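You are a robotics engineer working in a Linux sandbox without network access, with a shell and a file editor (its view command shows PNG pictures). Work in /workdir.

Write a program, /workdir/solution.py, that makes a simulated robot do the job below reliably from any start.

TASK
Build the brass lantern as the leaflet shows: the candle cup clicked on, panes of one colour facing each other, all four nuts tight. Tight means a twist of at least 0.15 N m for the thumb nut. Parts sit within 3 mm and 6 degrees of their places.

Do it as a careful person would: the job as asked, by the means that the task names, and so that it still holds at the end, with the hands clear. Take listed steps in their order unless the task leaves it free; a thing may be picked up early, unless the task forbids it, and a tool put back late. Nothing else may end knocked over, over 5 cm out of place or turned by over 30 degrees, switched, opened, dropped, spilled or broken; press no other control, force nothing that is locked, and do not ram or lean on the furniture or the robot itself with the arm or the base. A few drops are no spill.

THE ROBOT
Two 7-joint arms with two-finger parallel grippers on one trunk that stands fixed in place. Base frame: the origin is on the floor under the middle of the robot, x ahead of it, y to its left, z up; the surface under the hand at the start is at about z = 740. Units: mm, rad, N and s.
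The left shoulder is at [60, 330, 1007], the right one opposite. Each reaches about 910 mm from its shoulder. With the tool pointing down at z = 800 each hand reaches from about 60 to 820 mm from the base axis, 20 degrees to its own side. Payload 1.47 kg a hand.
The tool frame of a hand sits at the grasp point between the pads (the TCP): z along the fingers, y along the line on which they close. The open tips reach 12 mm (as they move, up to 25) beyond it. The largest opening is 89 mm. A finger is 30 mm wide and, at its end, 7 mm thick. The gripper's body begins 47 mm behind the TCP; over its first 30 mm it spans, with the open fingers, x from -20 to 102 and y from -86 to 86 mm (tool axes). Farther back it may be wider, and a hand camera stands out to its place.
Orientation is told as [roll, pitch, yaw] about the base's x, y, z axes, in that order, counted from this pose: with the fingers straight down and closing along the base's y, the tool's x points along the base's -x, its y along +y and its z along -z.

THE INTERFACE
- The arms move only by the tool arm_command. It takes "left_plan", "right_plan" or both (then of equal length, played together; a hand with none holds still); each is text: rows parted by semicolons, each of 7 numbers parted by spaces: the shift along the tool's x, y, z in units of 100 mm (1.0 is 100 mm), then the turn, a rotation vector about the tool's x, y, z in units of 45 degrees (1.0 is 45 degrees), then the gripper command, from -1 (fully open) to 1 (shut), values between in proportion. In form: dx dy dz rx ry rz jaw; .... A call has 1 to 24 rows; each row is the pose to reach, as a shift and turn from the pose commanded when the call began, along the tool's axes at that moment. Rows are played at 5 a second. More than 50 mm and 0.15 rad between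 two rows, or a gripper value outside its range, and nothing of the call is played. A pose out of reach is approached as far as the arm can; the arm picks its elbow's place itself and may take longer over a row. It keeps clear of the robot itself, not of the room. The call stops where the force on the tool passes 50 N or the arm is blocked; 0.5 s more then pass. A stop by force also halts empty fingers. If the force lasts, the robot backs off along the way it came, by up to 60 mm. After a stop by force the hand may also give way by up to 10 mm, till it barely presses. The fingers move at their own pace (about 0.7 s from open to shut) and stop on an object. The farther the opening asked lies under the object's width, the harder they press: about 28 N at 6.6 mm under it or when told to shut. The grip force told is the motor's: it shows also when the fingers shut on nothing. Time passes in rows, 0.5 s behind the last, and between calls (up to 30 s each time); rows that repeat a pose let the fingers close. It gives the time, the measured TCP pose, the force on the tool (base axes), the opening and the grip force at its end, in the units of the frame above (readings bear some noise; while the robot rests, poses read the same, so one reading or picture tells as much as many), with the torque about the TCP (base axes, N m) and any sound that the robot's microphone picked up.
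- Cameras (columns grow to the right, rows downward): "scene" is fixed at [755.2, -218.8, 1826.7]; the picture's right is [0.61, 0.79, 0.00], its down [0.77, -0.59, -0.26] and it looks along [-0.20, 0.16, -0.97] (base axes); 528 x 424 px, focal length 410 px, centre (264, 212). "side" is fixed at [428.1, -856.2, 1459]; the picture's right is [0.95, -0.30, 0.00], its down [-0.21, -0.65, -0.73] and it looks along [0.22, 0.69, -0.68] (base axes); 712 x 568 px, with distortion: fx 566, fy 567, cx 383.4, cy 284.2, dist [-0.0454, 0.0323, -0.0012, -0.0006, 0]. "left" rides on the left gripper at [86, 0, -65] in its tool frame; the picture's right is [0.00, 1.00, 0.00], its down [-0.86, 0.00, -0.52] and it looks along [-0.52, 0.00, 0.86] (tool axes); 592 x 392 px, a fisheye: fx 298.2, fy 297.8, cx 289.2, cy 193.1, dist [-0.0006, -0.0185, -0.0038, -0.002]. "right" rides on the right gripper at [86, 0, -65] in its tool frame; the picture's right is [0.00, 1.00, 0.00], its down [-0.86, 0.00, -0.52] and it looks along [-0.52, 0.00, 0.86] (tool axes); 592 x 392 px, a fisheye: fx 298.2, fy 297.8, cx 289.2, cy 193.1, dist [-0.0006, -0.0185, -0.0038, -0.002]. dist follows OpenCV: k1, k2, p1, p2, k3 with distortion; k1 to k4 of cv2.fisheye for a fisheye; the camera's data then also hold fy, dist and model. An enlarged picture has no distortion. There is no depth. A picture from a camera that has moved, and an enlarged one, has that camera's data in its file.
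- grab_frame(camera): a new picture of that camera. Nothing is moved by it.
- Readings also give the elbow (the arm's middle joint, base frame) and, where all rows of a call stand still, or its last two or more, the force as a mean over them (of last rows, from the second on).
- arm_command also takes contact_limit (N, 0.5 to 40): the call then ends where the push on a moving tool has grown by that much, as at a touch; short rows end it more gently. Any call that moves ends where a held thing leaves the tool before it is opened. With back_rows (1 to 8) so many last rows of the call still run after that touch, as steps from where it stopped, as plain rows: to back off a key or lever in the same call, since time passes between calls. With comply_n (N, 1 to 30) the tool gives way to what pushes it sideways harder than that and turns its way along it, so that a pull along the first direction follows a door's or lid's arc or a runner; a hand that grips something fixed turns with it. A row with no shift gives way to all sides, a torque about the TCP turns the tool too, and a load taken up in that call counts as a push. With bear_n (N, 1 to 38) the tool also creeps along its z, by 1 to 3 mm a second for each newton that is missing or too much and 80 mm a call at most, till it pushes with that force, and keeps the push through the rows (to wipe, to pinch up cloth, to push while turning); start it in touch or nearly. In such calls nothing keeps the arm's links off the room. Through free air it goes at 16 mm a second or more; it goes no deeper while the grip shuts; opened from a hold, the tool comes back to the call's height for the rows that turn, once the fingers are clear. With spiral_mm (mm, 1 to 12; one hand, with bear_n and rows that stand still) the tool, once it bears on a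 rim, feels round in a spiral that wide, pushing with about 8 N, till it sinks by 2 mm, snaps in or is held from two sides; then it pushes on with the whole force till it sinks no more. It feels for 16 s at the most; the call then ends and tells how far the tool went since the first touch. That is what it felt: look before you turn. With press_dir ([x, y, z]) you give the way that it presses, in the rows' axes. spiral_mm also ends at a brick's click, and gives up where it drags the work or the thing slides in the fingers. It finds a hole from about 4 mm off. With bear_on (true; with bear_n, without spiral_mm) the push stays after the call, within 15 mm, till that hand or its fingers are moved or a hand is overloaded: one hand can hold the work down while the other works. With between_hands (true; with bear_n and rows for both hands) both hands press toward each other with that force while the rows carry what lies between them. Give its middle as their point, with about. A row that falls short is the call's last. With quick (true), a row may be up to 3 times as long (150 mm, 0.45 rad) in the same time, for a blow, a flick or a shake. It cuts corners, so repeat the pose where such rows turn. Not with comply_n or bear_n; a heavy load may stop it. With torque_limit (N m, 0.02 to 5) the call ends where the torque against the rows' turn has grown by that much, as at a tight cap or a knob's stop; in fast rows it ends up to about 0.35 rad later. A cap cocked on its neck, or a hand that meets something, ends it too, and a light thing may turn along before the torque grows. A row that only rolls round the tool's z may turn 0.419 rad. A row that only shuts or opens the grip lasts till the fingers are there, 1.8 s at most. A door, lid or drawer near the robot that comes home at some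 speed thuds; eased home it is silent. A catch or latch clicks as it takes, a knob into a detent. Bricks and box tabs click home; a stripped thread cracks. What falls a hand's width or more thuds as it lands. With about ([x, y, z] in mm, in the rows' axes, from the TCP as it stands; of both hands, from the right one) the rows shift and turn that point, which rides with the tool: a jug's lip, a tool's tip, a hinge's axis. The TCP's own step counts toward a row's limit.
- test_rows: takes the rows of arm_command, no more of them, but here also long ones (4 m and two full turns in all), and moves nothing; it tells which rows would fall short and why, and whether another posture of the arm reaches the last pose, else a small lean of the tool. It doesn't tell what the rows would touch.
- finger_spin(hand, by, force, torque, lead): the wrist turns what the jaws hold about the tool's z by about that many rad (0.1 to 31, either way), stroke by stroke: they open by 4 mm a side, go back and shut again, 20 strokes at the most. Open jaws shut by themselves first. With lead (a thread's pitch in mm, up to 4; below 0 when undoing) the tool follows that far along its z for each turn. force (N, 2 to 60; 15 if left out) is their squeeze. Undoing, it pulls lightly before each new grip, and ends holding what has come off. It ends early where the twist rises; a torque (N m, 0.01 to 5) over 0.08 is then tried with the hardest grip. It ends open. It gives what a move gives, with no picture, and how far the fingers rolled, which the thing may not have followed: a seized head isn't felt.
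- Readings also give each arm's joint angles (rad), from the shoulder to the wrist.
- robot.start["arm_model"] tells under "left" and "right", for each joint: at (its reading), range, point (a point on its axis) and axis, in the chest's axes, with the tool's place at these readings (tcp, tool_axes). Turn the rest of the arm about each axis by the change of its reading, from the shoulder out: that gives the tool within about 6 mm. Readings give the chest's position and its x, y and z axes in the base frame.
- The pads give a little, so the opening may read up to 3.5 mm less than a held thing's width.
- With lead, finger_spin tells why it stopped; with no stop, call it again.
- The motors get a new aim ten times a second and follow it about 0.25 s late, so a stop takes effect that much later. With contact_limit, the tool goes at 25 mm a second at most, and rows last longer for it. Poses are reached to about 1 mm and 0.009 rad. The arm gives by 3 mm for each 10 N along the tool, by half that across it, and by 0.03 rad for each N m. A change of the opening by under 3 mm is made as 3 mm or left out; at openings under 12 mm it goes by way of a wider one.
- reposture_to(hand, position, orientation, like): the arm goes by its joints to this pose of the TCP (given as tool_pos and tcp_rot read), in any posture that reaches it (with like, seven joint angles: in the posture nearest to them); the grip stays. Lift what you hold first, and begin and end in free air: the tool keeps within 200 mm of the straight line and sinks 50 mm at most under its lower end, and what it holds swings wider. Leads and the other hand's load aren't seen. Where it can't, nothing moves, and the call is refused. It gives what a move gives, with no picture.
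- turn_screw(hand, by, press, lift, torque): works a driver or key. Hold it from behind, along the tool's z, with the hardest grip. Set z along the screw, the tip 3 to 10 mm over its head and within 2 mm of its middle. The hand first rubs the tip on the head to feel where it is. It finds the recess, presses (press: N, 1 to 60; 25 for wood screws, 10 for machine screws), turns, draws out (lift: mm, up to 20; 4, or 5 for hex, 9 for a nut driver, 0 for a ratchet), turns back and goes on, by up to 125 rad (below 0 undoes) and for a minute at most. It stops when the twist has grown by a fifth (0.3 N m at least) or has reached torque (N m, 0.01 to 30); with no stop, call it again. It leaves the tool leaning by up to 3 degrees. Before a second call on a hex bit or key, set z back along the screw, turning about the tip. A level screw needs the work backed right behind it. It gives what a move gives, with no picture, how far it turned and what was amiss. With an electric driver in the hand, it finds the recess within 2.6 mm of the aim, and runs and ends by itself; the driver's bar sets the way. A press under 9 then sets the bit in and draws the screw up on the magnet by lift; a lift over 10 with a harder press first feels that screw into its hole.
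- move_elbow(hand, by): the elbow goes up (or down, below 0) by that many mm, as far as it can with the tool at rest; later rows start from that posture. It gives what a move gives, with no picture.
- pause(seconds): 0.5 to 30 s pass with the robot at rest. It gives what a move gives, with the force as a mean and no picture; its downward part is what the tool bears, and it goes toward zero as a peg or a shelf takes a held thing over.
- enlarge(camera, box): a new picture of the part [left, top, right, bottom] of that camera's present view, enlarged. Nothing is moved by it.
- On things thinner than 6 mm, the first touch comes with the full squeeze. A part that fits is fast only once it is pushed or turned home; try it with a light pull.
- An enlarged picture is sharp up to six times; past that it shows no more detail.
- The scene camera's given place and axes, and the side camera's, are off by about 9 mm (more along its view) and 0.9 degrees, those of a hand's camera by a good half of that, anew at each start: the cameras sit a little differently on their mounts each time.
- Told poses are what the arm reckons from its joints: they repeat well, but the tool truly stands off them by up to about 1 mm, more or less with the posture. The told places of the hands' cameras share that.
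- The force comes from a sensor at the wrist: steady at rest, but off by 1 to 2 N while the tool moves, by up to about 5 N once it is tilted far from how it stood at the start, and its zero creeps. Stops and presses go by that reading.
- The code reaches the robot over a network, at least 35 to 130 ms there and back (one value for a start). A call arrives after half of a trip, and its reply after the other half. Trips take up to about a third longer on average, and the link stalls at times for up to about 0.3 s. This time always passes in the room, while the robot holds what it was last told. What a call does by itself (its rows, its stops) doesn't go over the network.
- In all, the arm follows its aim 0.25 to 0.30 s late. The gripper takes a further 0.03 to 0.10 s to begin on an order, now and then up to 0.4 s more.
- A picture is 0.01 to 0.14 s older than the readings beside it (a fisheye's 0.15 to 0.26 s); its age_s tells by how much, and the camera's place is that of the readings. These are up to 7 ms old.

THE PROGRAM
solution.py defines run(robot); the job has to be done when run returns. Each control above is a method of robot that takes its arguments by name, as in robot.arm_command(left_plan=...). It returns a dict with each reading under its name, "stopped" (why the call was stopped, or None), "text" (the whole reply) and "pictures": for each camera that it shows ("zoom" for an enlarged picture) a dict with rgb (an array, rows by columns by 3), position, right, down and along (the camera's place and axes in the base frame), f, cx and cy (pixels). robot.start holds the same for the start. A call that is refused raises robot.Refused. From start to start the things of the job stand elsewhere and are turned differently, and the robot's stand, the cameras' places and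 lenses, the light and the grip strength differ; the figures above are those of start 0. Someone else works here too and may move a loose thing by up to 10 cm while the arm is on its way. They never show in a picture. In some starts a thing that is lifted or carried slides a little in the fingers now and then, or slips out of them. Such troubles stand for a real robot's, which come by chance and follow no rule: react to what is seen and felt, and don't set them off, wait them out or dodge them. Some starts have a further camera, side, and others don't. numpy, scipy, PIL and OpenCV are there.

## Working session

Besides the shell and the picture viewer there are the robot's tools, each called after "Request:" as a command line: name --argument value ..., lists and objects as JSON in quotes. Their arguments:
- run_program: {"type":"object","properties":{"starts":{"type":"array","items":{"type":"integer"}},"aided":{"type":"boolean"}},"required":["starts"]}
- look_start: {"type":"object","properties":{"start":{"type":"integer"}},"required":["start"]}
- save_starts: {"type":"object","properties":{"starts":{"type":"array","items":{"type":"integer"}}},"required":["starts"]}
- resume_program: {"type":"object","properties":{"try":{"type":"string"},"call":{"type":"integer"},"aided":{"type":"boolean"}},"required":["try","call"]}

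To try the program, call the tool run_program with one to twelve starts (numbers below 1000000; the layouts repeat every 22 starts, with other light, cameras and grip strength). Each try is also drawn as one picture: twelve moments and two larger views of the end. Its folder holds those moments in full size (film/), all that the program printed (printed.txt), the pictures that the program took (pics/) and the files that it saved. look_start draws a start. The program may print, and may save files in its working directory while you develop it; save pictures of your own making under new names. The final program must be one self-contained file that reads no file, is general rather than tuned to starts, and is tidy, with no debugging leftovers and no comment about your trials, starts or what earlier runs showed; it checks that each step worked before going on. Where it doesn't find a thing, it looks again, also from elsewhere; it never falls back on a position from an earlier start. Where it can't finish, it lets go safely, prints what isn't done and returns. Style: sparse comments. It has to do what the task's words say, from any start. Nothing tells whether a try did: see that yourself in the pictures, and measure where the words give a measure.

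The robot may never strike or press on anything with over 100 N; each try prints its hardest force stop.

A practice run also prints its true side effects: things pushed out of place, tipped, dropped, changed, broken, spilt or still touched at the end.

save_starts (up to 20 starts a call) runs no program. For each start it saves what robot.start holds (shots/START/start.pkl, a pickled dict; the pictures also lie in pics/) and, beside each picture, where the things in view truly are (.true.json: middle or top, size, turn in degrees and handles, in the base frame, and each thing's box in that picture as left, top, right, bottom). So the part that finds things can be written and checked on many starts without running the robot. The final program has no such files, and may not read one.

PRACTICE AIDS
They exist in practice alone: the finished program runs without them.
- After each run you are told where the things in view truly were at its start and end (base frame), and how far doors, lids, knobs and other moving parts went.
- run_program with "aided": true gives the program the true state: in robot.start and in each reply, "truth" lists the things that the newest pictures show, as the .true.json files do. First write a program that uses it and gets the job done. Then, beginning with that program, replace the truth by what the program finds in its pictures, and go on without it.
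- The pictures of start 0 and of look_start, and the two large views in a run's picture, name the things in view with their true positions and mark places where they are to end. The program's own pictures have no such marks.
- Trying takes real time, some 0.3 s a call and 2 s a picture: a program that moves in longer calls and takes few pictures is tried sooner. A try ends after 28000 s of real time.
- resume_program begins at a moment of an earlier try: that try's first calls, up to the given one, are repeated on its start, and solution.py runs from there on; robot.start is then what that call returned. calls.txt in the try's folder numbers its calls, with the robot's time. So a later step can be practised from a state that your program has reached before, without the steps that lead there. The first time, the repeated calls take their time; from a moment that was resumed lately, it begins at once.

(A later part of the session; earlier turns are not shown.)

```bash
cd /workdir; sed -n 471,950p src/h_job.py
```

```text
        self.close_in(hand, part, grasp)
        return hand, target

    def close_in(self, hand, part, grasp):
        goal, hand.tare = part.gripped @ grasp.pose, hand.read("force")[2]
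        self.check(hand, hand.move(goal @ shift(z=-40)))
        if self.feel(hand, goal, (0, 20)) > 4:
            hand.move(goal @ shift(z=-HOVER))
            raise Mishap(f"the fingers met something beside the {part.kind}", part)
        if part.kind in SHEETS and grasp.width > 5:
            grasp = self.reach_round_edges(hand, part, grasp)
        if not max(0.55 * grasp.width, grasp.width - 3.5) < hand.grip(0) < grasp.width + 1.8:
            hand.grip(grasp.opening)
            hand.move(goal @ shift(z=-HOVER))
            raise Mishap(f"the fingers missed the {part.kind}", part)
        hand.load, part.seat, part.propped = part, None, False
        hand.grasp = Grasp(grasp.pose, hand.opening, released(grasp.width, grasp.opening))

    def reach_round_edges(self, hand, part, grasp):
        """Feels for what a flat sheet lies on, so that the fingertips just skim it as they shut."""
        inward = part.pose[:3, 1] * np.sign(part.pose[:3, 1] @ hand.aim[:3, 2])
        deepest = frame(7 * inward) @ hand.aim
        for _ in range(2):
            growth = shift(z=tip_depth(grasp.width) - tip_depth(hand.width))
            short = self.feel(hand, deepest @ growth, (0, 8), 3)
            hand.move(frame(-0.2 * inward) @ hand.pose @ inv(growth))
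            if short < 5:
                break
            hand.grip(grasp.width + 4)
        return grasp._replace(pose=inv(part.pose) @ hand.pose)

    def lift(self, hand):
        """Raises the load off the ground; if it is too heavy, it has caught on something and is put back."""
        part, start = hand.load, hand.aim
        if part.corners[:, 2].min() < BOARD + LIFT - 10:
            self.check(hand, hand.move(shift(z=LIFT) @ start, stride=15))
            if hand.tare - hand.read("force")[2] > (6.5 if part.kind == "roof" else 4):
                self.feel(hand, start, (0, 10), 10)
                self.let_go(hand)
                raise Mishap(f"the {part.kind} is caught on something", part)

    def let_go(self, hand):
        self.check(hand)
        hand.load = None
        hand.grip(hand.grasp.opening)
        self.withdraw(hand)

    def free_room(self, part, heights):
        """How far each place on the table is from the other parts that stand higher than it."""
        points = np.vstack([apply(other.pose, other.shape.hull) for other in self.besides(part)])
        room = np.zeros(len(heights))
        for height in np.unique(heights):
            tree = cKDTree(points[points[:, 2] > height + 5, :2])
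            room[heights == height] = tree.query(self.places[heights == height, :2])[0]
        return room

    def discomfort(self, part, hands):
        """How badly each place on the table suits the part, and whether it is flat, free and in reach."""
        heights = ground(self.places, self.parts)
        size = part.shape.radius + 10
        flat = np.all([ground(self.places + step, self.parts) == heights for step in polygon(size, 0, 8)], 0)
        track = np.linspace(self.foot.pose[:2, 3], self.site, 8)
        room = np.minimum(self.free_room(part, heights), cKDTree(track).query(self.places[:, :2])[0] - 95)
        far = np.min([norm((self.places - hand.shoulder)[:, :2], axis=1) for hand in hands], 0)
        cost = (2 * np.maximum(abs(far - 590) - 50, 0) + norm(self.places - part.middle, axis=1) / 4
                + 3 * np.maximum(size + 50 - room, 0) + 5 * np.maximum(size + 35 - self.margins, 0))
        return cost, flat & (room > min(size, 50)) & (self.margins > min(size, 50)) & (far < 690)

    def spots(self, part, hands):
        """A few places from which one of the hands can take the part."""
        cost, usable = self.discomfort(part, hands)
        found = []
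        while len(found) < 5 and usable.any():
            place = self.places[usable][cost[usable].argmin()]
            found.append(np.r_[place[:2], ground([place], self.parts)])
            usable &= norm(self.places - place, axis=1) > 40
        return found

    def ready(self, part, pose, hands):
        """Whether a hand could reach in over the end of the lying part, as it must to stand it up."""
        axis = pose[:3, 0 if part.kind in SHEETS else 2]
        place = apply(pose, part.shape.middle if part.kind in SHEETS else HOLDS[part.kind][0].place[:3, 3])
        lean, opening = (20, 88) if part.kind in SHEETS else (50, 40)
        picks = [tool_pose(place + 25 * Z, heading(axis) + flip, lean * DEG * np.cross(Z, axis)) for flip in (0, np.pi)]
        return any(min(hand.strain(T) for hand in hands) < 1.5 and clearance(gripper_shape(opening), T, self.besides(part)) > 8
                   for T in picks)

    def havens(self, part, hands):
        """Groups of poses, with their costs, in which the part can be left for one of the hands; the best first.

        A sheet that lies flat comes to a hand by way of the other one."""
        if part.kind in SHEETS:
            others = [other for other in self.besides(part) if other.kind not in TRAYS]
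            yield [(pose, min(norm(slot[:3, 3] - hand.shoulder) for hand in hands) / 200) for slot in self.slots
                   if clearance(SHAPES["pane"], shift(z=14) @ slot, others) > 6 for pose in alike(part.kind, slot)]
            hands = [self.other(hand) for hand in hands]
        spots = list(enumerate(self.spots(part, hands)))
        if part.kind not in SHEETS:
            yield [(frame(spot) @ resting(part, 0, yaw), 0.1 * rank) for rank, spot in spots for yaw in range(0, 360, 15)]
        lying = [(frame(spot) @ resting(part, 90, yaw), 0.1 * rank) for rank, spot in spots for yaw in range(0, 360, 20)]
        lying = [(pose, cost + 2 * (not self.ready(part, pose, hands))) for pose, cost in lying]
        for drop in (0, 6, 12):
            yield [(shift(z=drop) @ pose @ turn(Z, roll), cost) for pose, cost in lying for roll in (0, np.pi)]

    def way_aside(self, part, hands, **wishes):
        groups = (zip(*group) for group in self.havens(part, hands) if group)
        return next(filter(None, (self.easiest(part, targets, (28,), extra=costs, **wishes) for targets, costs in groups)), None)

    def set_aside(self, part, hands):
        """Leaves the part where one of the hands can take it anew."""
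        hand, target = self.take(part, lambda: self.way_aside(part, hands))
        self.lift(hand)
        self.travel(hand, shift(z=28) @ target @ hand.grasp.pose)
        view = hand.picture(np.vstack([part.corners, part.at(target).corners]), 20)
        if hand.grasp.width > 5:
            with suppress(Mishap):
                self.sight_load([view], hand)
        slotted = self.slot_of(part.at(target)) is not None
        if slotted:
            target = frame(self.nudge(hand)) @ self.sight_rack(view, target) @ target
        self.check(hand, hand.move(shift(z=20) @ target @ hand.grasp.pose))
        if self.sink(hand, hand.aim[2, 3] - 24, (4, 18), 4 + 3 * slotted) > 11 and self.misses % 4 < 3:
            self.misses += 1
            raise Mishap(f"the {part.kind} met something on its way down")
        self.let_go(hand)
        self.misses = 0

    def way_out(self, part, bold=False):
        """The (hand, first pose, step) of a push that takes the part to where it can be gripped, or else far."""
        costs, tree = self.discomfort(part, self.hands)[0], cKDTree(self.places[:, :2])
        options, least = {}, np.clip(self.margins[tree.query(part.middle[:2])[1]] - 4, 22, 45) if bold else 45
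        for hand, first, step, strain in pushes(self.hands, part, self.parts, bold):
            place = tree.query((part.middle + step)[:2])[1]
            option = strain + costs[place] / 100 + 0.2 * self.tries * RANDOM.random(), hand, first, step
            if self.margins[place] > least and option[0] < options.get(tuple(step), [np.inf])[0]:
                options[tuple(step)] = option
        if not options and bold:
            raise Mishap(f"the {part.kind} can't be gripped or pushed", part)
        if not options:
            return self.way_out(part, True)
        options = sorted(options.values(), key=lambda option: option[0])[:30]
        for _, hand, first, step in options:
            moved = part.at(frame(step - 12 * unit(step)) @ part.pose)
            if self.easiest(moved, [moved.pose], (), obstacles=[moved, *self.besides(part)]):
                return hand, first, step
        return min(options, key=lambda option: option[0] - norm(option[3]) / 30)[1:]

    def shove(self, part):
        """Pushes a part that the fingers can't get round."""
        hand, first, step = self.way_out(part)
        hand.width = 0
        self.travel(hand, shift(z=40) @ first)
        if self.feel(hand, first, (0, 15), 3) < 6:
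            hand.move(frame(0.6 * Z) @ hand.aim, frame(step + 6 * unit(step) + 0.6 * Z) @ hand.aim, stride=10, contact_limit=3)
        self.withdraw(hand)
        raise Mishap(f"the {part.kind} had to be pushed free", part)

    def nudge(self, hand):
        """A small level shift, another one after each miss."""
        return hand.aim[:3, :2] @ NUDGES[self.misses % len(NUDGES)] * [1, 1, 0]

    # ------------------------------------------------------------ building

    def secure_nuts(self):
        """Moves the nuts that lie on the brink of the board, from where they could roll off the table."""
        self.put_down()
        for nut in sorted(self.loose("nut"), key=lambda nut: nut.middle[0]):
            under = ground(nut.middle + polygon(14, 0, 8), self.parts)
            if np.ptp(under) > 0 and nut.middle[2] > TABLE + 17 and nut.pose[2, 2] < 0.95:
                with suppress(NoWay):
                    self.set_aside(nut, self.hands)

    def choose_site(self):
        """The place for the foot that both arms reach best."""
        far = np.max([norm((self.places - hand.shoulder)[:, :2], axis=1) for hand in self.hands], 0)
        room = self.free_room(self.foot, self.places[:, 2]) * (ground(self.places, self.parts) == TABLE)
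        cost = far + 10 * np.maximum(82 - self.margins, 0) + 12 * np.maximum(110 - room, 0)
        self.site = self.places[cost.argmin(), :2]

    def fetch_foot(self):
        """Slides the foot to its site by a rod."""
        foot = self.foot
        for _ in range(4):
            way = np.r_[self.site - foot.pose[:2, 3], 0]
            if norm(way) < 15:
                return
            rod = max(RODS, key=lambda rod: foot.pose[:3, :2] @ rod @ way)
            lead = foot.pose[:3, :2] @ rod
            angle = wrap(heading(lead) - heading(way))
            swung = 2 * np.arctan(np.tan(angle / 2) * np.exp(-norm(way) / 200)) - angle
            pull = frame(way + rot(Z * swung) @ lead - lead)
            options = []
            for hand, quarter, pitch in product(self.hands, range(4), (0, 10, 20, 30)):
                grasp = tool_pose((*rod, 124), quarter * np.pi / 2) @ turn(Y, pitch * DEG) @ shift(z=-12)
                T = foot.pose @ grasp
                cost = sum(hand.strain(P) for P in (T, T @ shift(z=-80), pull @ T)) + 0.1 * (hand.role != "working")
                options.append((cost, hand, grasp))
            _, hand, grasp = min(options, key=lambda option: option[0])
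            hand.width = 30
            self.travel(hand, foot.pose @ grasp @ shift(z=-75))
            self.sight_lantern(hand.picture(foot.corners))
            self.check(hand, hand.move(foot.pose @ grasp @ shift(z=-55)))
            if self.feel(hand, foot.pose @ grasp, ()) > 4 or not 5 < hand.grip(0) < 9:
                raise Mishap("the fingers missed the rod", foot)
            stopped = hand.move(shift(z=1) @ pull @ hand.aim, stride=14)
            hand.grip(30)
            pivot = hand.pose @ inv(grasp) @ shift(*rod, 124)
            self.check(hand, hand.move(hand.aim @ shift(z=-75), still=2))
            view = hand.picture()
            guesses = [foot.at(shift(*pivot[:2, 3], TABLE) @ turn(Z, heading(foot.pose[:3, 0]) + extra * DEG) @ shift(*-rod))
                       for extra in range(-50, 51, 4)]
            foot.pose = likeliest(guesses, [view], self.besides(foot), (3, 2, 1)).pose
            self.sight_lantern(view)
            self.check(hand, stopped)

    def height_over(self, part, seat):
        """How far over the seat the part is; infinite if it isn't in line with it."""
        offset = inv(self.foot.pose @ seat) @ part.pose
        return offset[2, 3] if norm(offset[:2, 3]) < 3 and offset[2, 2] > 0.99 else np.inf

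    def measure(self, hand):
        """Measures the lantern and the load over it, from two sides."""
        part = hand.load
        points = np.vstack([part.corners, self.foot.corners])
        own, second = hand.picture(points, 12), self.second_view(hand, points)
        if part.kind == "roof":
            # The roof hides the lantern from its own hand, so it is the roof that ties the views together.
            self.sight_load([own], hand)
            seen = part.fit([second], self.built, (2, 2, 2, 0.3, 0.3, 0.3)).search(2).refine().pose
            second.pose = part.pose @ inv(seen) @ second.pose
            self.sight_lantern(own, second)
        else:
            self.sight_lantern(own)
            self.sight_load([own, self.tied(second)], hand)

    def line_up(self, hand, seat, depth):
        """Brings the load to just over the mouth of its seat."""
        def over(rise):
            return self.foot.pose @ shift(z=rise) @ seat @ hand.grasp.pose

        self.travel(hand, over(OVER_RODS - seat[2, 3]))
        self.measure(hand)
        if seat[2, 3] + depth < POST_TOP_Z:
            self.check(hand, hand.move(over(OVER_RODS - seat[2, 3]), still=0))
            self.check(hand, hand.move(over(depth + 14), contact_limit=4, still=2))
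            self.sight_lantern(hand.picture(self.foot.corners[self.foot.corners[:, 2] < TABLE + 40], 12))
        elif hand.load.kind == "nut":
            self.sight_thread(hand, seat)
        self.check(hand, hand.move(frame(self.nudge(hand)) @ over(depth + 7), stride=20))

    def thread(self, hand, seat, depth):
        """Starts a sheet into its grooves. A corner that catches turns it almost unfelt, so it is looked at."""
        self.sink(hand, hand.aim[2, 3] - 18, (4, 11), 7)
        self.measure(hand)
        corners = apply(inv(self.foot.pose @ seat) @ hand.load.pose, [(-42.5, 0, 0), (42.5, 0, 0)])
        if corners[:, 2].max() > depth - 3 or np.ptp(corners[:, 2]) > 5 or self.height_over(hand.load, seat) > depth:
            self.misses += 1
            raise Mishap(f"the {hand.load.kind} didn't enter its grooves")

    def lower(self, hand, seat, depth):
        """Lowers the load into its seat, whose mouth is depth over it."""
        home, kind = hand.pose[2, 3] - (hand.load.pose - self.foot.pose @ seat)[2, 3], hand.load.kind
        first = {"panel": PANEL_GAP, "nut": 5, "candle": 2}.get(kind, 4)
        for _ in range(4):
            short = first + self.sink(hand, home + first, (depth - first,), 20 if kind == "candle" else 12)
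            if not first + 3 < short < depth - 4 or kind == "nut":
                break
            hand.move(frame(0.15 * hand.read("force") * [1, 1, 0] + 2 * Z) @ hand.aim, still=0)
        if short > depth - 4:
            self.misses += 1
            raise Mishap(f"the {kind} didn't go in")
        if kind != "panel" and short < 6:
            self.sink(hand, home - 5, (0, 8), 5)

    def click_on(self, hand):
        for force in (30, 38):
            hand.play([shift(z=-2 * k) @ hand.aim for k in range(1, 16)], contact_limit=force)
            if "snap" in self.readings["text"] or self.feel(hand, shift(z=7) @ hand.aim, (0, 5), 3) > 2:
                return
        raise Mishap("the cup didn't click on")

    def screw_down(self, hand, seat):
        lowest = (self.foot.pose @ seat)[2, 3] + 34
        hand.load, hand.width = None, hand.grasp.opening
        for _ in range(7):
            if hand.aim[2, 3] < lowest and hand.opening > hand.grasp.width + 4:
                self.check(hand, hand.move(shift(z=lowest + 2 - hand.aim[2, 3]) @ hand.aim))
            if "twist" in (hand.act("finger_spin", by=16, lead=PITCH, torque=TWIST)["stopped"] or ""):
                return True
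        return False

    def confirm(self, hand, part, seat):
        """Looks whether the part is in its seat, and how far down."""
        points = np.vstack([part.corners, self.foot.corners])
        views = [] if part.kind == "roof" else [hand.picture(points, 12)]
        return self.seen_in(part, seat, [self.tied(view) for view in views + [self.second_view(hand, points)]])

    def candidates(self):
        """The parts that could go in next, the most urgent first."""
        begun = [part for part in self.built if not part.home]
        if self.carrier or begun:
            return [self.carrier.load] if self.carrier else begun
        wanted = {step[:2] for step in self.due}
        if not any(self.loose(*sort) for sort in wanted):
            self.search([])
        return sorted((part for sort in wanted for part in self.loose(*sort)), key=lambda part: (
            not part.propped, self.slot_of(part) is None, min(norm(part.middle - hand.shoulder) for hand in self.hands)))

    def way_in(self, part, seats, **wishes):
        """The (hand, grasp, seat) that takes the part into one of the seats, or None."""
        gap = PANEL_GAP * (part.kind == "panel")
        base = self.foot.pose @ shift(z=gap)
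        way = self.easiest(part, [base @ seat for seat in seats], (OVER_RODS - seats[0][2, 3] - gap,),
                           allowed=from_above if part.kind == "nut" else lambda poses: poses[:, 2, 2] < -0.7, **wishes)
        return way and (way[0], way[1], inv(base) @ way[2])

    def offer(self, giver, tool, seats, room):
        """The giver's load at that tool pose, and the grasp by which the other hand could take it to a seat."""
        sheet, others = giver.load.at(tool @ giver.in_hand), self.besides(giver.load)
        fingers = [Part("hand", None, tool @ shift(x), gripper_shape(round(giver.grasp.width + 8))) for x in (-3, 3)]
        way = self.way_in(sheet, seats, by=[self.other(giver)], obstacles=[sheet, *fingers, *others])
        return way and approach_room(way[1].opening, sheet.pose @ way[1].pose, others) > room and (sheet.pose, way[1])

    def hand_over(self, part, seats, takers):
        """Takes a sheet by an end and passes it to the other hand, which grips it by a long edge."""
        giver, _ = self.take(part, lambda: self.way_aside(part, takers, by=[self.other(hand) for hand in takers], allowed=by_an_end))
        self.lift(giver)
        taker = self.other(giver)
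        for room in (15, 10, 10):
            free = (T for T in meetings(giver, taker, self.foot.pose[:2, 3]) if self.room(giver, T) > 25)
            meeting = next((T for T in islice(free, 0, 150, 6) if self.offer(giver, T, seats, room)), None)
            if meeting is not None:
                self.travel(giver, meeting)
                self.sight_load([giver.picture(part.corners, 20)], giver)
                offer = self.offer(giver, giver.pose, seats, 4)
                if offer:
                    break
        else:
            raise NoWay(f"the hands can't meet over the {part.kind}")
        pose, grasp = offer
        taker.width = grasp.opening
        self.travel(taker, pose @ grasp.pose @ shift(z=-75), "taking")
        self.check(giver)
        part.pose, taker.role = pose, "working"
        self.close_in(taker, part, grasp)
        giver.load = None
        giver.grip(giver.grasp.width + 8)
        self.check(giver, giver.move(giver.aim @ shift(z=-50)))

    def fetch(self, part, seats):
        """Takes the part by a grasp that lets it go into its seat, after a change of grasp if need be."""
        for _ in range(3):
            try:
                return self.take(part, lambda: self.way_in(part, seats))
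            except NoWay:
                if part.seat is not None:
                    raise
            top = self.foot.pose @ tool_pose((*seats[0][:2, 3], OVER_RODS + 2 * part.shape.middle[2] + 10), 0)
            hands = sorted(self.hands, key=lambda hand: -hand.posture(top)[0])
            hands = hands if hands[1].posture(top)[0] > 15 else hands[:1]
            if part.kind in SHEETS:
                with suppress(NoWay):
                    self.hand_over(part, seats, hands)
                    continue
            self.set_aside(part, hands)
        return self.take(part, lambda: self.way_in(part, seats))

    def put_in(self, part, seats):
        """Takes the part into its seat as far as one grasp allows; tells whether it is home."""
        kind, depth = part.kind, HEIGHTS[part.kind][0] - seats[0][2, 3]
        begun = part.seat is not None
        hand, seat = self.fetch(part, [part.seat] if begun else seats)
        if not begun:
            self.lift(hand)
            self.line_up(hand, seat, depth)
            if kind in SHEETS:
                self.thread(hand, seat, depth)
        self.lower(hand, seat, depth)
        if kind == "cup":
            self.click_on(hand)
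        part.fast = kind != "nut" or self.screw_down(hand, seat)
        self.let_go(hand)
        if not self.confirm(hand, part, seat):
            raise Mishap(f"the {kind} is not in its place", part)
        return part.home

    def fit_next(self):
        parts = self.candidates()
        for part in parts:
            if part.kind in SHEETS and abs(part.pose[2, 2]) < 0.8 and self.mishaps_at(part) % 3 == 2 and not self.carrier:
                continue
            step = next(step for step in self.due if step.colour == part.colour and (part.seat is None or fills(part, step)))
            try:
                if not any(self.put_in(part, seats_of(step)) for _ in range(2)):
                    raise Mishap(f"the {part.kind} is not home")
                return
            except NoWay:
                if self.carrier or part.seat is not None:
                    raise
        if not parts:
            raise Mishap(f"no {self.due[0].kind} is to be found")
        self.shove(parts[self.tries % len(parts)])

    def recover(self, mishap):
        for hand in sorted(self.hands, key=lambda hand: hand.role == "working"):
            if hand.role == "watching" and self.tries > 2:
                self.park(hand)
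            if hand.role == "working":
                if not hand.load and hand.width == 0:
                    hand.grip(hand.grasp.opening if hand.grasp else 30)
                self.withdraw(hand)
        part = mishap.part
        if part:
            views = self.look_round(part.middle)
            if part.kind in HEIGHTS and part in self.besides(self.carrier and self.carrier.load):
                if part.seat is None or not self.seen_in(part, part.seat, views):
                    self.parts.remove(part)
                    self.refuted.append(part)
            self.register(Survey(views, WORK_AREA), True)
            if self.lacking(part.kind, part.colour):
                self.search(views)
        if self.tries % 8 == 7:
            self.put_down()

    def persist(self, step, *arguments):
        """Does the step, and tries again after each mishap."""
        trouble, self.misses = None, 0
        for self.tries in range(20):
            try:
                if trouble:
                    self.recover(trouble)
                return step(*arguments)
            except Mishap as mishap:
                trouble = mishap
        raise trouble

    def build(self):
        self.take_stock()
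        if not self.loose("foot"):
            raise Mishap("the foot is not to be found")
        self.choose_site()
        self.persist(self.secure_nuts)
        self.persist(self.fetch_foot)
        while self.undone:
            self.persist(self.fit_next)

    def put_down(self):
        if self.carrier:
            self.set_aside(self.carrier.load, self.hands)

    def stand_clear(self):
        for hand in sorted(self.hands, key=lambda hand: hand.role != "working"):
            self.park(hand)


def from_above(poses):
    return (poses[:, 2, 2] < -0.998) & (poses[:, 2, 3] > 31) & (abs(poses[:, :2, 3]).max(1) < 2.5)


def by_an_end(poses):
    return abs(poses[:, 0] @ (0, 0, 20, 1)) > 18


def run(robot):
    builder = Builder(robot)
    for stage in (builder.build, lambda: builder.persist(builder.put_down), lambda: builder.persist(builder.stand_clear)):
        try:
            stage()
        except (Mishap, robot.Refused) as trouble:
            print(f"Gave up: {trouble}.")
    left = [step.kind for step in builder.undone]
    print(f"Not fitted: {', '.join(left)}." if left else "The lantern is built.")
```

```bash
cd /workdir; cat dev/build.sh dev/dbg.py dev/trace.py dev/off.py dev/lg.py dev/ed.py dev/t51.py dev/e13.py dev/inject.py dev/e5.py dev/e7.py
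```

```text
#!/bin/bash
cd /workdir; if [ -n "$1" ]; then cat src/*.py dev/dbg.py dev/trace.py dev/$1.py > solution.py; else cat src/*.py > solution.py; fi; python3 -m py_compile solution.py && wc -l solution.py

# ---- development hooks
import pickle as _pk, time as _tm, json as _js
_LOG=open('log.txt','w',buffering=1); _T0=_tm.time()
def log(*a): print(*a,file=_LOG)
def r1(v,n=1): return np.round(np.asarray(v,float),n).tolist()
def pstr(T): return '%s R%s'%(r1(T[:3,3]),r1(rotvec(T)/DEG))
_call=Hand.call
NCALL=[0]
def _logged(self,control,**k):
    r=_call(self,control,**k); NCALL[0]+=1
    if control in('enlarge','grab_frame'):
        return r
    extra={a:b for a,b in k.items() if not a.endswith('_plan') and a!='hand'}
    n=k.get(self.name+'_plan','').count(';')+1
    tail=[l[:16] if 'as was asked' in l and k.get('contact_limit') else l[:400] for l in r['text'].split('\n') if not l.startswith(('time','left_','right_','chest','left joints','right joints','truth','stops so far'))]
    log('  #%d %.0fs/%.0f %s %s n%d %s -> %s F%s T%s op%s/%s q%s %s'%(NCALL[0],r.get('time',0),_tm.time()-_T0,self.name[0],control[:5],n,extra or '',r1(self.read('tool_pos')),r1(self.read('force')),r1(self.read('torque'),2),self.opening,self.read('gripper_force'),r1(self.read('joint angles')),tail or ''))
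    return r
Hand.call=_logged
def draw(view,items,others=(),name=None):
    im=view.rgb[...,::-1].copy()
    for k,(shape,pose) in enumerate(items):
        e=Edges(view,shape,pose,[o for o in others if o[0] is not shape],500)
        for u in e.pixels: cv2.circle(im,(int(u[0]*16),int(u[1]*16)),10,[(0,255,0),(255,0,255),(0,255,255)][k%3],-1,cv2.LINE_AA,4)
    if name: cv2.imwrite('d%03d_%s.jpg'%(NCALL[0],name),im,[1,92])
    return im
def truth(readings,name): return [t for t in readings['truth'] if t['name']==name]
def tpose(t): return shift(*t['centre'][:2],t['foot_top_z'][0])@turn(Z,t['yaw']*DEG)
_play=Hand.play
def _pl(self,poses,**k):
    r=_play(self,poses,**k); m=self.pose; g=poses[-1]
    _LOG.seek(_LOG.tell()-1); log(' e%s%s'%(r1(m[:3,3]-g[:3,3]),r1(rotvec(m@inv(g))/DEG,2))); return r
Hand.play=_pl

# ---- tracing
import traceback as _tb
_refine=Fit.refine
LASTFIT=[]
def _ref(self,*a,**k):
    r=_refine(self,*a,**k); LASTFIT.append(self); del LASTFIT[:-40]; return r
Fit.refine=_ref
_pic=Hand.picture
VIEWS=[]; PICLOG=open('views.txt','w',buffering=1)
def _p(self,*a,**k):
    v=_pic(self,*a,**k); v.n=NCALL[0]; VIEWS.append(v); del VIEWS[:-3]; print(NCALL[0],self.name,self.opening,file=PICLOG); return v
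Hand.picture=_p
def _wrap(cls,name,after):
    f=getattr(cls,name)
    def g(self,*a,**k):
        t=_tm.time(); before=after(self,'pre',a,None)
        try: r=f(self,*a,**k)
        except Mishap as e:
            log('  !!',name,e); after(self,'fail',a,before); raise
        after(self,'post',a,(before,r,_tm.time()-t)); return r
    setattr(cls,name,g)
def tnear(b,part):
    tt=[t for t in b.readings.get('truth',[]) if KIND.get(t['name'])==part.kind]
    if not tt: return ''
    t=min(tt,key=lambda t:norm(t['centre']-part.middle)); return 'truth d%s yaw %s tilt %s z%s'%(r1(part.middle-t['centre']),t['yaw'],t['tilt'],t['foot_top_z'])
KIND={'lantern foot':'foot','short candle':'candle','corner post':'post','pierced panel':'panel','orange pane':'pane','blue pane':'pane','domed roof':'roof','candle cup':'cup'}
def listing(b):
    for p in b.parts:
        if p.seat is None: log('    P',p.kind,p.colour,'propped'*p.propped,r1(p.middle),'%.2f'%p.score,'tilt %.0f'%(np.arccos(np.clip(p.pose[2,2],-1,1))/DEG),tnear(b,p))
    log('    missing',[(s.kind,s.colour,b.lacking(s.kind,s.colour)) for s in b.missing()])
def _sight(b,when,a,x):
    hand,part=a[:2]
    if when=='pre': return part.pose
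    log('  sight',part.kind,pstr(part.pose),'scores',[round(float(f.score),2) for f in LASTFIT[-(4 if part.kind=='nut' else 1):]],tnear(b,part))
    draw(VIEWS[-1],[(part.shape,part.pose)],[(p.shape,p.pose) for p in b.parts if p is not part],part.kind)
_wrap(Builder,'sight',_sight)
def _lant(b,when,a,x):
    if when=='pre': return b.foot.pose
    f=LASTFIT[-1]; loads=[(h.load.shape,h.load.pose) for h in b.hands if h.load]
    log('  lantern',pstr(f.pose),'score %.2f'%f.score,'step',r1(f.step[:3]),r1(f.step[3:]/DEG,2),tnear(b,b.foot))
    it=[(f.shape,f.pose)]
    if f.score<0.45:
      for k,v in enumerate(a[0]): draw(v,it,it+loads,'lantern%d'%k)
_wrap(Builder,'lantern_in',_lant)
def _load(b,when,a,x):
    views,hand=a
    if when=='pre': return hand.in_hand
    f=max(LASTFIT[-2:],key=lambda f:f.score+0.05*(f is LASTFIT[-2])); log('  load score',[round(float(f.score),2) for f in LASTFIT[-2:]],'step',r1(f.step[:3],2),r1(f.step[3:]/DEG,2),'doubt',r1(f.doubt[:3],2),r1(f.doubt[3:]/DEG,2))
    for k,v in enumerate(views): draw(v,[(f.shape,f.pose)],[],'load%d'%k)
_wrap(Builder,'sight_load',_load)
def _conf(b,when,a,x):
    hand,part,seat=a
    if when=='pre': return
    fs=[f for f in LASTFIT if f.shape is part.shape and f.views and f.views[-1] is VIEWS[-1]]
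    if not fs: return
    f=max(fs,key=lambda f:f.score)
    log('  confirm',part.kind,[round(float(f.score),2) for f in fs[:8]],'best %.2f'%f.score,pstr(inv(b.foot.pose@seat)@f.pose),'n',[len(e.index) for e,_ in f.edges(500)],tnear(b,part))
    for k,v in enumerate(f.views): draw(v,[(f.shape,f.pose)],f.others,'confirm%d'%k)
_wrap(Builder,'confirm',_conf)
def _res(name):
    def h(b,when,a,x):
        if when=='post': log('  %s ->'%name,x[1] if name!='take' else (x[1][0].name,pstr(x[1][0].in_hand)),'%.1fs'%x[2])
    return h
def _meas(b,when,a,x):
    if when!='post': return
    part=a[0].load; tt=b.readings.get('truth',[])
    f=[t for t in tt if KIND.get(t['name'])=='foot']; p=[t for t in tt if KIND.get(t['name'])==part.kind]
    if f and p:
        t=min(p,key=lambda t:norm(t['centre']-part.middle)); d=(part.middle-b.foot.middle)-(np.array(t['centre'])-f[0]['centre'])
        log('  RELERR',part.kind,r1(d@np.array([unit(a[0].pose[:3,0]*[1,1,0]),unit(a[0].pose[:3,1]*[1,1,0]),Z]).T),'tilt',t['tilt'],'est %.1f'%(np.arccos(min(part.pose[2,2],1))/DEG))
_wrap(Builder,'measure',_meas)
def _rack(b,when,a,x):
    if when=='pre': return
    f=LASTFIT[-1]; log('  rack score %.2f'%f.score,'step',r1(f.step[:3]),r1(f.step[3:]/DEG,2),'doubt',r1(f.doubt[:3],2))
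_wrap(Builder,'sight_rack',_rack)
for _n in ('feel','take','screw_down','thread','lower','shove','set_aside','close_in'): _wrap(Builder,_n,_res(_n))
def _ho(b,when,a,x):
    log('HANDOVER',when,NCALL[0],a[0].kind,[h.name for h in a[2]],r1(a[0].middle),tnear(b,a[0]))
_wrap(Builder,'hand_over',_ho)
def _sh(b,when,a,x):
    log('SHOVE',when,NCALL[0],a[0].kind,r1(a[0].middle),tnear(b,a[0]))
_wrap(Builder,'shove',_sh)
def _insp(b,when,a,x):
    if when=='pre': return [(p.kind,'p'*p.propped,round(float(p.score),2)) for p in a[0]]
    if when=='post':
        log('  inspect',r1(a[0][0].middle,0),[(*w,round(float(p.score),2),'t%.0f'%(np.arccos(np.clip(p.pose[2,2],-1,1))/DEG)) for w,p in zip(x[0],a[0])],tnear(b,a[0][0]))
        p=max(a[0],key=lambda p:p.score); cv2.imwrite('d%03d_inspect.jpg'%NCALL[0],np.hstack([cv2.resize(draw(v,[(p.shape,p.pose)]),(400,400)) for v in VIEWS]))
_wrap(Builder,'inspect',_insp)
def _reg(b,when,a,x):
    if when=='pre': save(b,'reg%d'%NCALL[0],[v.n for v in a[0].views])
    else: log('  register',when,x and '%.1fs'%x[2]); listing(b)
_wrap(Builder,'register',_reg)
def _rec(b,when,a,x):
    if when=='pre':
        log('MISHAP',NCALL[0],'try',b.tries,a[0]); print('mishap',NCALL[0],'%.0fs'%b.readings.get('time',0),a[0]); MISHAP[:]=[a[0]]; save(b,'m%d'%NCALL[0])
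MISHAP=[]
_wrap(Builder,'recover',_rec)
def _pers(b,when,a,x):
    if when=='pre': log('STEP',len(b.built),a[0].__name__,a[1:3]); save(b,'%s%d'%(a[0].__name__[:3],len(b.built)))
_wrap(Builder,'persist',_pers)
_plan=plan
def plan(hand,part,*a,**k):
    t=_tm.time(); r=_plan(hand,part,*a,**k)
    log('  plan',hand.name,part.kind,r1(part.middle),r and ('cost %.2f'%r[0],pstr(r[1].pose),r[1].opening,'pick',r1(hand.posture(part.pose@r[1].pose),2),r1((part.pose@r[1].pose)[:3,2],2),'place',r1(hand.posture(r[2]@r[1].pose),2),r1((r[2]@r[1].pose)[:3,2],2)),'%.1fs'%(_tm.time()-t)); return r
def _enc(b,v):
    if isinstance(v,Part): return ('PART',b.parts.index(v) if v in b.parts else None)
    if isinstance(v,Grasp): return ('GRASP',tuple(v))
    return v
def _dec(b,v):
    if isinstance(v,tuple) and len(v)==2 and isinstance(v[0],str):
        if v[0]=='PART': return None if v[1] is None else b.parts[v[1]]
        if v[0]=='GRASP': return Grasp(*v[1])
    return v
def save(b,tag,extra=None):
    st={'parts':[{k:v for k,v in p.__dict__.items() if k!='shape'} for p in b.parts],'n':NCALL[0],'extra':extra,'truth':b.readings.get('truth'),
        'readings':{k:v for k,v in b.readings.items() if k!='pictures'},'mishap':MISHAP and (str(MISHAP[0]),_enc(b,MISHAP[0].part)),
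        'more':{k:_enc(b,v) for k,v in b.__dict__.items() if k not in('parts','hands','readings','robot','refuted') and not callable(v)},
        'hands':[{k:_enc(b,v) for k,v in h.__dict__.items() if k not in('robot','readings')} for h in b.hands]}
    for h in st['hands']: h['camera']=dict(h['camera'],rgb=h['camera']['rgb'].shape)
    _pk.dump(st,open('st_%s.pkl'%tag,'wb')); log('=== saved',tag,'call',NCALL[0],'time',b.readings.get('time'),'real %.0f'%(_tm.time()-_T0),'cpu %.0f rss %d'%(_tm.process_time(),__import__('resource').getrusage(0).ru_maxrss/1024))
def restore(robot,f):
    st=_pk.load(open('/workdir/runs/'+f,'rb')); b=Builder.__new__(Builder); b.robot=robot; b.readings=dict(st['readings']); b.parts=[]
    if robot: b.readings.update(robot.start)
    b.refuted=[]; b.searches=0
    for d in st['parts']: p=Part(d['kind'],d['colour']); p.__dict__.update({k:v for k,v in d.items() if k!='home'}); b.parts.append(p)
    b.hands=[]
    for d in st['hands']:
        if 'lens' in d: d['camera']=d.pop('lens'); d['lenses']=[LENS]
        h=Hand.__new__(Hand); h.drift=1.0; h.tare=0.0; h.__dict__.update({k:_dec(b,v) for k,v in d.items()}); h.robot=robot; h.readings=b.readings; b.hands.append(h)
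        h.camera=dict(h.camera,rgb=np.zeros(h.camera['rgb'],np.uint8))
    NCALL[0]=st['n']; b.__dict__.update({k:_dec(b,v) for k,v in st['more'].items()})
    global ST; ST=st
    for p,d in zip(b.parts,st['parts']):
        if 'propped' not in d: p.propped=False
        if 'fast' not in d: p.fast=p.seat is not None
    if st['mishap']: MISHAP[:]=[Mishap(st['mishap'][0],_dec(b,st['mishap'][1]))]
    return b
import glob,os,time,pickle,sys
src=''.join(open(f).read() for f in sorted(glob.glob('/workdir/%s/*.py'%os.environ.get('SRC','src'))))
os.chdir('/workdir/v')
exec(compile(src,'/workdir/v/all.py','exec')); open('/workdir/v/all.py','w').write(src)
exec(open('/workdir/dev/dbg0.py').read())
KIND={'lantern foot':'foot','short candle':'candle','corner post':'post','pierced panel':'panel','orange pane':'pane','blue pane':'pane','domed roof':'roof','candle cup':'cup'}
def load(run):
    pics,tr=pickle.load(open(f'/workdir/runs/{run}/survey.pkl','rb'))
    T={}
    for t in tr: T[(t['name'],*t['centre'])]=t
    f=f'/workdir/runs/{run}/mount.pkl'
    if not os.path.exists(f):
        m={}
        for h in pics:
            t0=time.time(); m[h]=calibrate([View(p,np.eye(4)) for p in pics[h]]); print(run,h,pstr(m[h]),round(time.time()-t0,1),'s')
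        pickle.dump(m,open(f,'wb'))
    m=pickle.load(open(f,'rb'))
    return {h:[View(p,m[h]) for p in pics[h]] for h in pics},list(T.values())
RUNS=[os.path.basename(os.path.dirname(f)) for f in sorted(glob.glob('/workdir/runs/*/survey.pkl'))]
def rect(v,F,ra,rb,res,grid=10):
    A,B=np.meshgrid(np.arange(ra[0],ra[1],res),np.arange(rb[1],rb[0],-res))
    u=v.project(apply(F,np.dstack([A,B,0*A]))).astype(np.float32)
    im=cv2.remap(v.rgb[...,::-1].copy(),u[...,0],u[...,1],cv2.INTER_CUBIC); o=im.copy()
    for x in np.arange(np.ceil(ra[0]/grid)*grid,ra[1],grid):
        c=int(round((x-ra[0])/res)); cv2.line(o,(c,0),(c,9999),(0,255,0))
        if round(x/grid)%2==0:
            for q in(im,o): cv2.putText(q,'%g'%x,(c+1,10),0,.35,(255,255,255))
    for y in np.arange(np.ceil(rb[0]/grid)*grid,rb[1],grid):
        c=int(round((rb[1]-y)/res)); cv2.line(o,(0,c),(9999,c),(0,255,0))
        if round(y/grid)%2==0:
            for q in(im,o): cv2.putText(q,'%g'%y,(1,c-1),0,.35,(255,255,255))
    return cv2.addWeighted(im,.8,o,.2,0)
def tile(ims,cols,out):
    H=max(i.shape[0] for i in ims);W=max(i.shape[1] for i in ims)
    o=np.zeros((H*((len(ims)+cols-1)//cols),W*cols,3),np.uint8)
    for k,i in enumerate(ims): o[k//cols*H:k//cols*H+i.shape[0],k%cols*W:k%cols*W+i.shape[1]]=i
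    cv2.imwrite(out,o)
import json
class Stub: pass
_tr=open('/workdir/dev/trace.py').read(); import pickle as _pk; NCALL=[0]; MISHAP=[]
exec(_tr[_tr.index('def _enc'):])
def state(run,tag): return restore(None,f'{run}/st_{tag}.pkl')
def picfile(run,n):
    fs=[f for f in sorted(glob.glob(f'/workdir/runs/{run}/pics/*.png'),key=lambda f:int(f.split('/')[-1].split('_')[0])) if '/000_' not in f]
    rows=[l.split() for l in open(f'/workdir/runs/{run}/views.txt')]
    return {int(r[0]):(f,r[1],float(r[2])) for r,f in zip(rows[::-1],fs[::-1])}[n]
def pic(run,n,b):
    f,name,opening=picfile(run,n); d=json.load(open(f[:-3]+'json')); d['rgb']=cv2.imread(f)[...,::-1].copy()
    for k in('position','right','down','along','dist'):
        if k in d: d[k]=np.array(d[k])
    hand=b.hands[name=='right']; v=View(d,hand.lens,hand.mount,opening,hand.table); v.n=n
    return v
def draw2(view,items,size=None,others=()):
    im=view.rgb[...,::-1].copy()
    for k,(shape,pose) in enumerate(items):
        for u in Edges(view,shape,pose,others,500).pixels: cv2.circle(im,(int(u[0]*16),int(u[1]*16)),10,[(0,255,0),(255,0,255)][k%2],-1,cv2.LINE_AA,4)
    return cv2.resize(im,(size,size*im.shape[0]//im.shape[1]),interpolation=cv2.INTER_AREA) if size else im
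import sys,re
run,a,b=sys.argv[1],int(sys.argv[2]),int(sys.argv[3]); kind=sys.argv[4]; full=len(sys.argv)>5
n=0
for l in open(f'/workdir/runs/{run}/log.txt'):
    m=re.match(r'  #(\d+)',l)
    if m: n=int(m[1])
    if not a<=n<=b: continue
    l=l.rstrip().replace(', ',',')
    if m:
        if full: print(re.sub(r' q\[.*?\]| T\[.*?\]| e\[.*$','',l)[:200])
    elif l.startswith('    P'):
        if f'P {kind} ' in l and (full or 'prop' in l or not re.search(r'tilt [0-4] ',l)): print(l[:150])
    elif re.match(r'MISHAP|  INJ|  sight|  confirm|  take|  set_aside|  shove',l) or (full and not l.startswith(('===','  plan'))): print(l[:175])
def sub(p,*pairs):
    p='/workdir/'+p; s=open(p).read()
    for a,b in pairs:
        assert s.count(a)==1,(p,a,s.count(a))
        s=s.replace(a,b)
    open(p,'w').write(s)
def between(p,a,b,new):
    p='/workdir/'+p; s=open(p).read(); i=s.index(a); j=s.index(b,i) if b else len(s)
    open(p,'w').write(s[:i]+new+s[j:])
exec(open('/workdir/dev/off.py').read())
import re
run='023_start73'
L=open(f'/workdir/runs/{run}/log.txt').read().split('\n'); ns=[int(l.split()[0]) for l in open(f'/workdir/runs/{run}/views.txt')]
b=state(run,'<la0'); b.parts=[p for p in b.parts if p.kind not in LOOKALIKES]; n=0; cnt=0
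for l in L:
    m=re.match(r'  #(\d+)',l)
    if m: n=int(m[1])
    if l.startswith('STEP') or cnt>=7: break
    if l.startswith('  inspect') and ("'cup'" in l or "'nut'" in l):
        cnt+=1; mid=np.array(eval(l[10:l.index(']')+1])); k=ns.index(n+1); vs=[pic(run,x,b) for x in ns[k-2:k+1]]
        b.look_round=lambda *a:vs; p=Part('nut','brass'); p.pose=frame(mid-p.shape.middle); rv=[p]; t=time.time()
        got=b.inspect(rv); print(mid,[(q.kind,round(float(q.score),2)) for q in rv],[q.kind for q in got],'%.1fs'%(time.time()-t))
b=state(run,'<la0'); h=b.hands[0]
try: b.check(h,'force')
except Mishap as e: print(e,e.part and e.part.kind)
print(len(b.route(h,tool_pose((600,-100,900),0))))
exec(open('/workdir/dev/inject.py').read())
import os
START=int(os.getcwd().split('start')[-1])
RNG=np.random.default_rng(START+2000)
CHANCE=dict(cup=.12,candle=.15,post=.06,panel=.1,pane=.1,roof=.25,nut=.1)
MOVED=['foot','rack','roof','post','candle','nut','cup',None,None,None,None,None][START%12]
def _offset(b,parts):
    a=RNG.uniform(0,6.28); d=RNG.uniform(40,95)*np.array([np.cos(a),np.sin(a),0])
    if parts[0].middle[0]+d[0]<540: d[0]=abs(d[0])
    T=frame(parts[0].middle+d)@turn(Z,RNG.uniform(-.2,.2))@frame(-parts[0].middle)
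    for p in parts: p.pose=T@p.pose
    log('MOVED belief',parts[0].kind,r1(d)); print('moved',parts[0].kind,end='; ')
_ff=Builder.fetch_foot
def fetch_foot(self):
    global MOVED
    if MOVED=='foot': MOVED=None; _offset(self,[self.foot])
    return _ff(self)
Builder.fetch_foot=fetch_foot
_cd=Builder.candidates
def _c2(self):
    global MOVED
    r=_cd(self)
    if r and r[0].kind==MOVED: MOVED=None; _offset(self,[r[0]])
    if r and r[0].kind=='panel' and MOVED=='rack': MOVED=None; _offset(self,self.loose('rack')+self.loose('panel')+self.loose('pane'))
    return r
Builder.candidates=_c2
_pi=Builder.put_in; SEEN=set()
def _pd(self,part,seats):
    key=len(self.undone)
    if key not in SEEN:
        SEEN.add(key)
        if RNG.random()<CHANCE[part.kind]: DROP[0]=int(RNG.integers(2,18)); log('DROP planned',part.kind,DROP[0])
    try: return _pi(self,part,seats)
    finally: DROP[0]=None
Builder.put_in=_pd
_ms=Builder.measure
def _m2(self,hand): DROP[0]=None; return _ms(self,hand)
Builder.measure=_m2
_w=Builder.recover
def _quiet(self,m):
    import io,contextlib
    if NCALL[0]>950: raise RuntimeError('call cap')
    with contextlib.redirect_stdout(io.StringIO()): return _w(self,m)
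Builder.recover=_quiet
_ps=Builder.persist
def _p2(self,*a):
    k=self.undone and self.undone[0].kind
    try: return _ps(self,*a)
    finally:
        if self.tries: print(k,'tries',self.tries,'call',NCALL[0],end='; ')
Builder.persist=_p2
_run=run
def run(robot):
    try: _run(robot)
    except Exception as e:
        log(_tb.format_exc()); print(_tb.format_exc()[-500:])

# ---- injected drops (development only)
_rows=Hand.rows
DROP=[None]
def _rw(self,poses):
    r=_rows(self,poses)
    if DROP[0] is not None and self.load:
        rows=r[self.name+'_plan'].split(';'); k=DROP[0]
        if k<len(rows):
            j=np.clip(1-2*(self.grasp.width+14)/WIDEST,-1,1)
            rows=rows[:k+4]; rows+=rows[-1:]*(k+4-len(rows)); n=len(rows)
            poses[:]=[poses[min(i,len(poses)-1)] for i in range(n)]
            rows=[' '.join(x.split()[:6]+['%.5f'%j]) if i>=k else x for i,x in enumerate(rows)]
            r={self.name+'_plan':';'.join(rows)}; DROP[0]=None; self.dropped=True
        else: DROP[0]-=len(rows)
    return r
Hand.rows=_rw
_play2=Hand.play
def _pl2(self,poses,**k):
    poses=list(poses); self.dropped=False; r=_play2(self,poses,**k)
    if self.dropped:
        log('  INJECTED drop of',self.load.kind,r1(self.pose[:3,3])); self.grip(0); return 'the held thing left the tool'
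    return r
Hand.play=_pl2
_run=run
def run(robot):
    try: _run(robot)
    except Exception as e:
        log(_tb.format_exc()); print(_tb.format_exc()[-500:])
def run(robot):
    try:
        b=restore(robot,'016_start7/st_m80.pkl'); h=b.hands[1]; part=h.load
        h.move(shift(z=15)@h.aim,still=2); A=h.aim
        for d in (0,.3,.6,.9,1.2,1.5,1.2,.9,.6,0):
            h.play([shift(d,0,0)@A]*2); p0=h.pose[:3,3]
            v=h.picture(b.foot.corners[b.foot.corners[:,2]<TABLE+40],12); T=Builder.lantern_in(b,[v])
            log('>> cmd',d,'read',r1(p0-A[:3,3],2),'after',r1(h.pose[:3,3]-A[:3,3],2),'cam',r1(v.tool[:3,3]-A[:3,3],2),'seen',r1(apply(inv(T),v.tool[:3,3])@b.foot.pose[:3,:3].T+b.foot.pose[:3,3]-A[:3,3],2))
        C=shift(566.2-A[0,3],-5.2-A[1,3],0)@A
        for d in ((0,0),(.7,0),(1.4,0),(2.2,0),(3.2,0),(-1.4,0),(-2.2,0),(0,1.4),(0,-1.4),(0,2.4)):
            h.move(shift(*d,-6)@C,still=2); f0=h.read('force'); t0=h.read('torque')
            s=b.sink(h,840,(10,),12); log('>> d',d,'short',r1(s),r1(h.pose[:3,3]),'F',r1(h.read('force')-f0))
            if s>2:
                h.play([shift(z=-3)@h.aim]*3); log('>>    pressed',r1(h.pose[:3,3]),'F',r1(h.read('force')-f0),'T',r1(h.read('torque')-t0,2))
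                h.play([shift(z=-3)@h.aim]*3); log('>>    pressed',r1(h.pose[:3,3]),'F',r1(h.read('force')-f0),'T',r1(h.read('torque')-t0,2))
            h.move(shift(z=858-h.aim[2,3])@h.aim,stride=8,still=2)
        v=h.picture(b.foot.corners); log('>>',b.readings['truth'][:3])
    except Exception as e:
        log(_tb.format_exc()); print(_tb.format_exc()[-500:])
```

```bash
cd /workdir; ls runs/025_start83/d6*inspect* runs/025_start83/d7*inspect* 2>/dev/null; grep -n "inspect" runs/025_start83/log.txt | tail -20 | cut -c1-220; df -h /workdir | tail -1; ls runs | wc -l
```

```text
runs/025_start83/d682_inspect.jpg
runs/025_start83/d689_inspect.jpg
runs/025_start83/d696_inspect.jpg
runs/025_start83/d703_inspect.jpg
runs/025_start83/d710_inspect.jpg
runs/025_start83/d717_inspect.jpg
runs/025_start83/d724_inspect.jpg
runs/025_start83/d761_inspect.jpg
runs/025_start83/d768_inspect.jpg
runs/025_start83/d775_inspect.jpg
runs/025_start83/d782_inspect.jpg
runs/025_start83/d789_inspect.jpg
1339:  inspect [841.0, -325.0, 807.0] [('nut', 'p', 0.34, 0.08, 't139')] 
1372:  inspect [623.0, -470.0, 754.0] [('nut', '', 0.96, 0.29, 't144'), ('nut', 'p', 0.61, 0.22, 't1')] 
1377:  inspect [891.0, -292.0, 754.0] [('nut', '', 0.45, -0.09, 't144'), ('nut', 'p', 0.39, -0.14, 't146')] 
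1382:  inspect [885.0, -245.0, 752.0] [('nut', '', 0.45, 0.06, 't90'), ('nut', 'p', 0.32, 0.01, 't88')] 
1387:  inspect [892.0, -276.0, 768.0] [('nut', 'p', 0.37, -0.12, 't136')] 
1392:  inspect [887.0, -312.0, 753.0] [('nut', '', 0.36, -0.05, 't90')] 
1423:  inspect [626.0, -467.0, 755.0] [('nut', '', 0.98, 0.29, 't0'), ('nut', 'p', 0.65, 0.22, 't1')] 
1428:  inspect [667.0, -273.0, 763.0] [('nut', '', 0.66, 0.54, 't90'), ('nut', 'p', 0.57, 0.5, 't90')] 
1433:  inspect [718.0, -245.0, 764.0] [('nut', '', 0.64, 0.54, 't90'), ('nut', 'p', 0.57, 0.49, 't89')] 
1438:  inspect [892.0, -280.0, 765.0] [('nut', 'p', 0.49, -0.1, 't131'), ('nut', '', 0.42, -0.09, 't144'), ('nut', 'p', 0.36, -0.1, 't129'), ('nut', 'p', 0.34, -0.1, 't128'), ('nut', 'p', 0.34, -0.12, 't130')] 
1443:  inspect [885.0, -245.0, 751.0] [('nut', '', 0.45, 0.06, 't90')] 
1592:  inspect [623.0, -470.0, 754.0] [('nut', '', 0.93, 0.29, 't144'), ('nut', 'p', 0.55, 0.22, 't2')] 
1597:  inspect [883.0, -285.0, 777.0] [('nut', 'p', 0.45, -0.12, 't132'), ('nut', 'p', 0.42, -0.12, 't128')] 
1602:  inspect [891.0, -291.0, 754.0] [('nut', '', 0.43, -0.08, 't144')] 
1607:  inspect [885.0, -244.0, 752.0] [('nut', '', 0.42, 0.07, 't90')] 
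1612:  inspect [888.0, -313.0, 752.0] [('nut', '', 0.34, -0.07, 't90')] 
1643:  inspect [625.0, -467.0, 753.0] [('nut', '', 0.95, 0.27, 't143'), ('nut', 'p', 0.59, 0.2, 't0')] 
1648:  inspect [892.0, -279.0, 767.0] [('nut', 'p', 0.46, -0.12, 't128'), ('nut', 'p', 0.45, -0.12, 't127'), ('nut', 'p', 0.45, -0.15, 't138'), ('nut', 'p', 0.44, -0.12, 't128'), ('nut', 'p', 0.43, -0.12, 't127')] 
1653:  inspect [885.0, -245.0, 752.0] [('nut', '', 0.43, 0.06, 't90'), ('nut', 'p', 0.36, -0.08, 't145')] 
1658:  inspect [891.0, -291.0, 754.0] [('nut', '', 0.43, -0.08, 't143')] 
/dev/vda        252G  8.2G   73G  11% /
98
```

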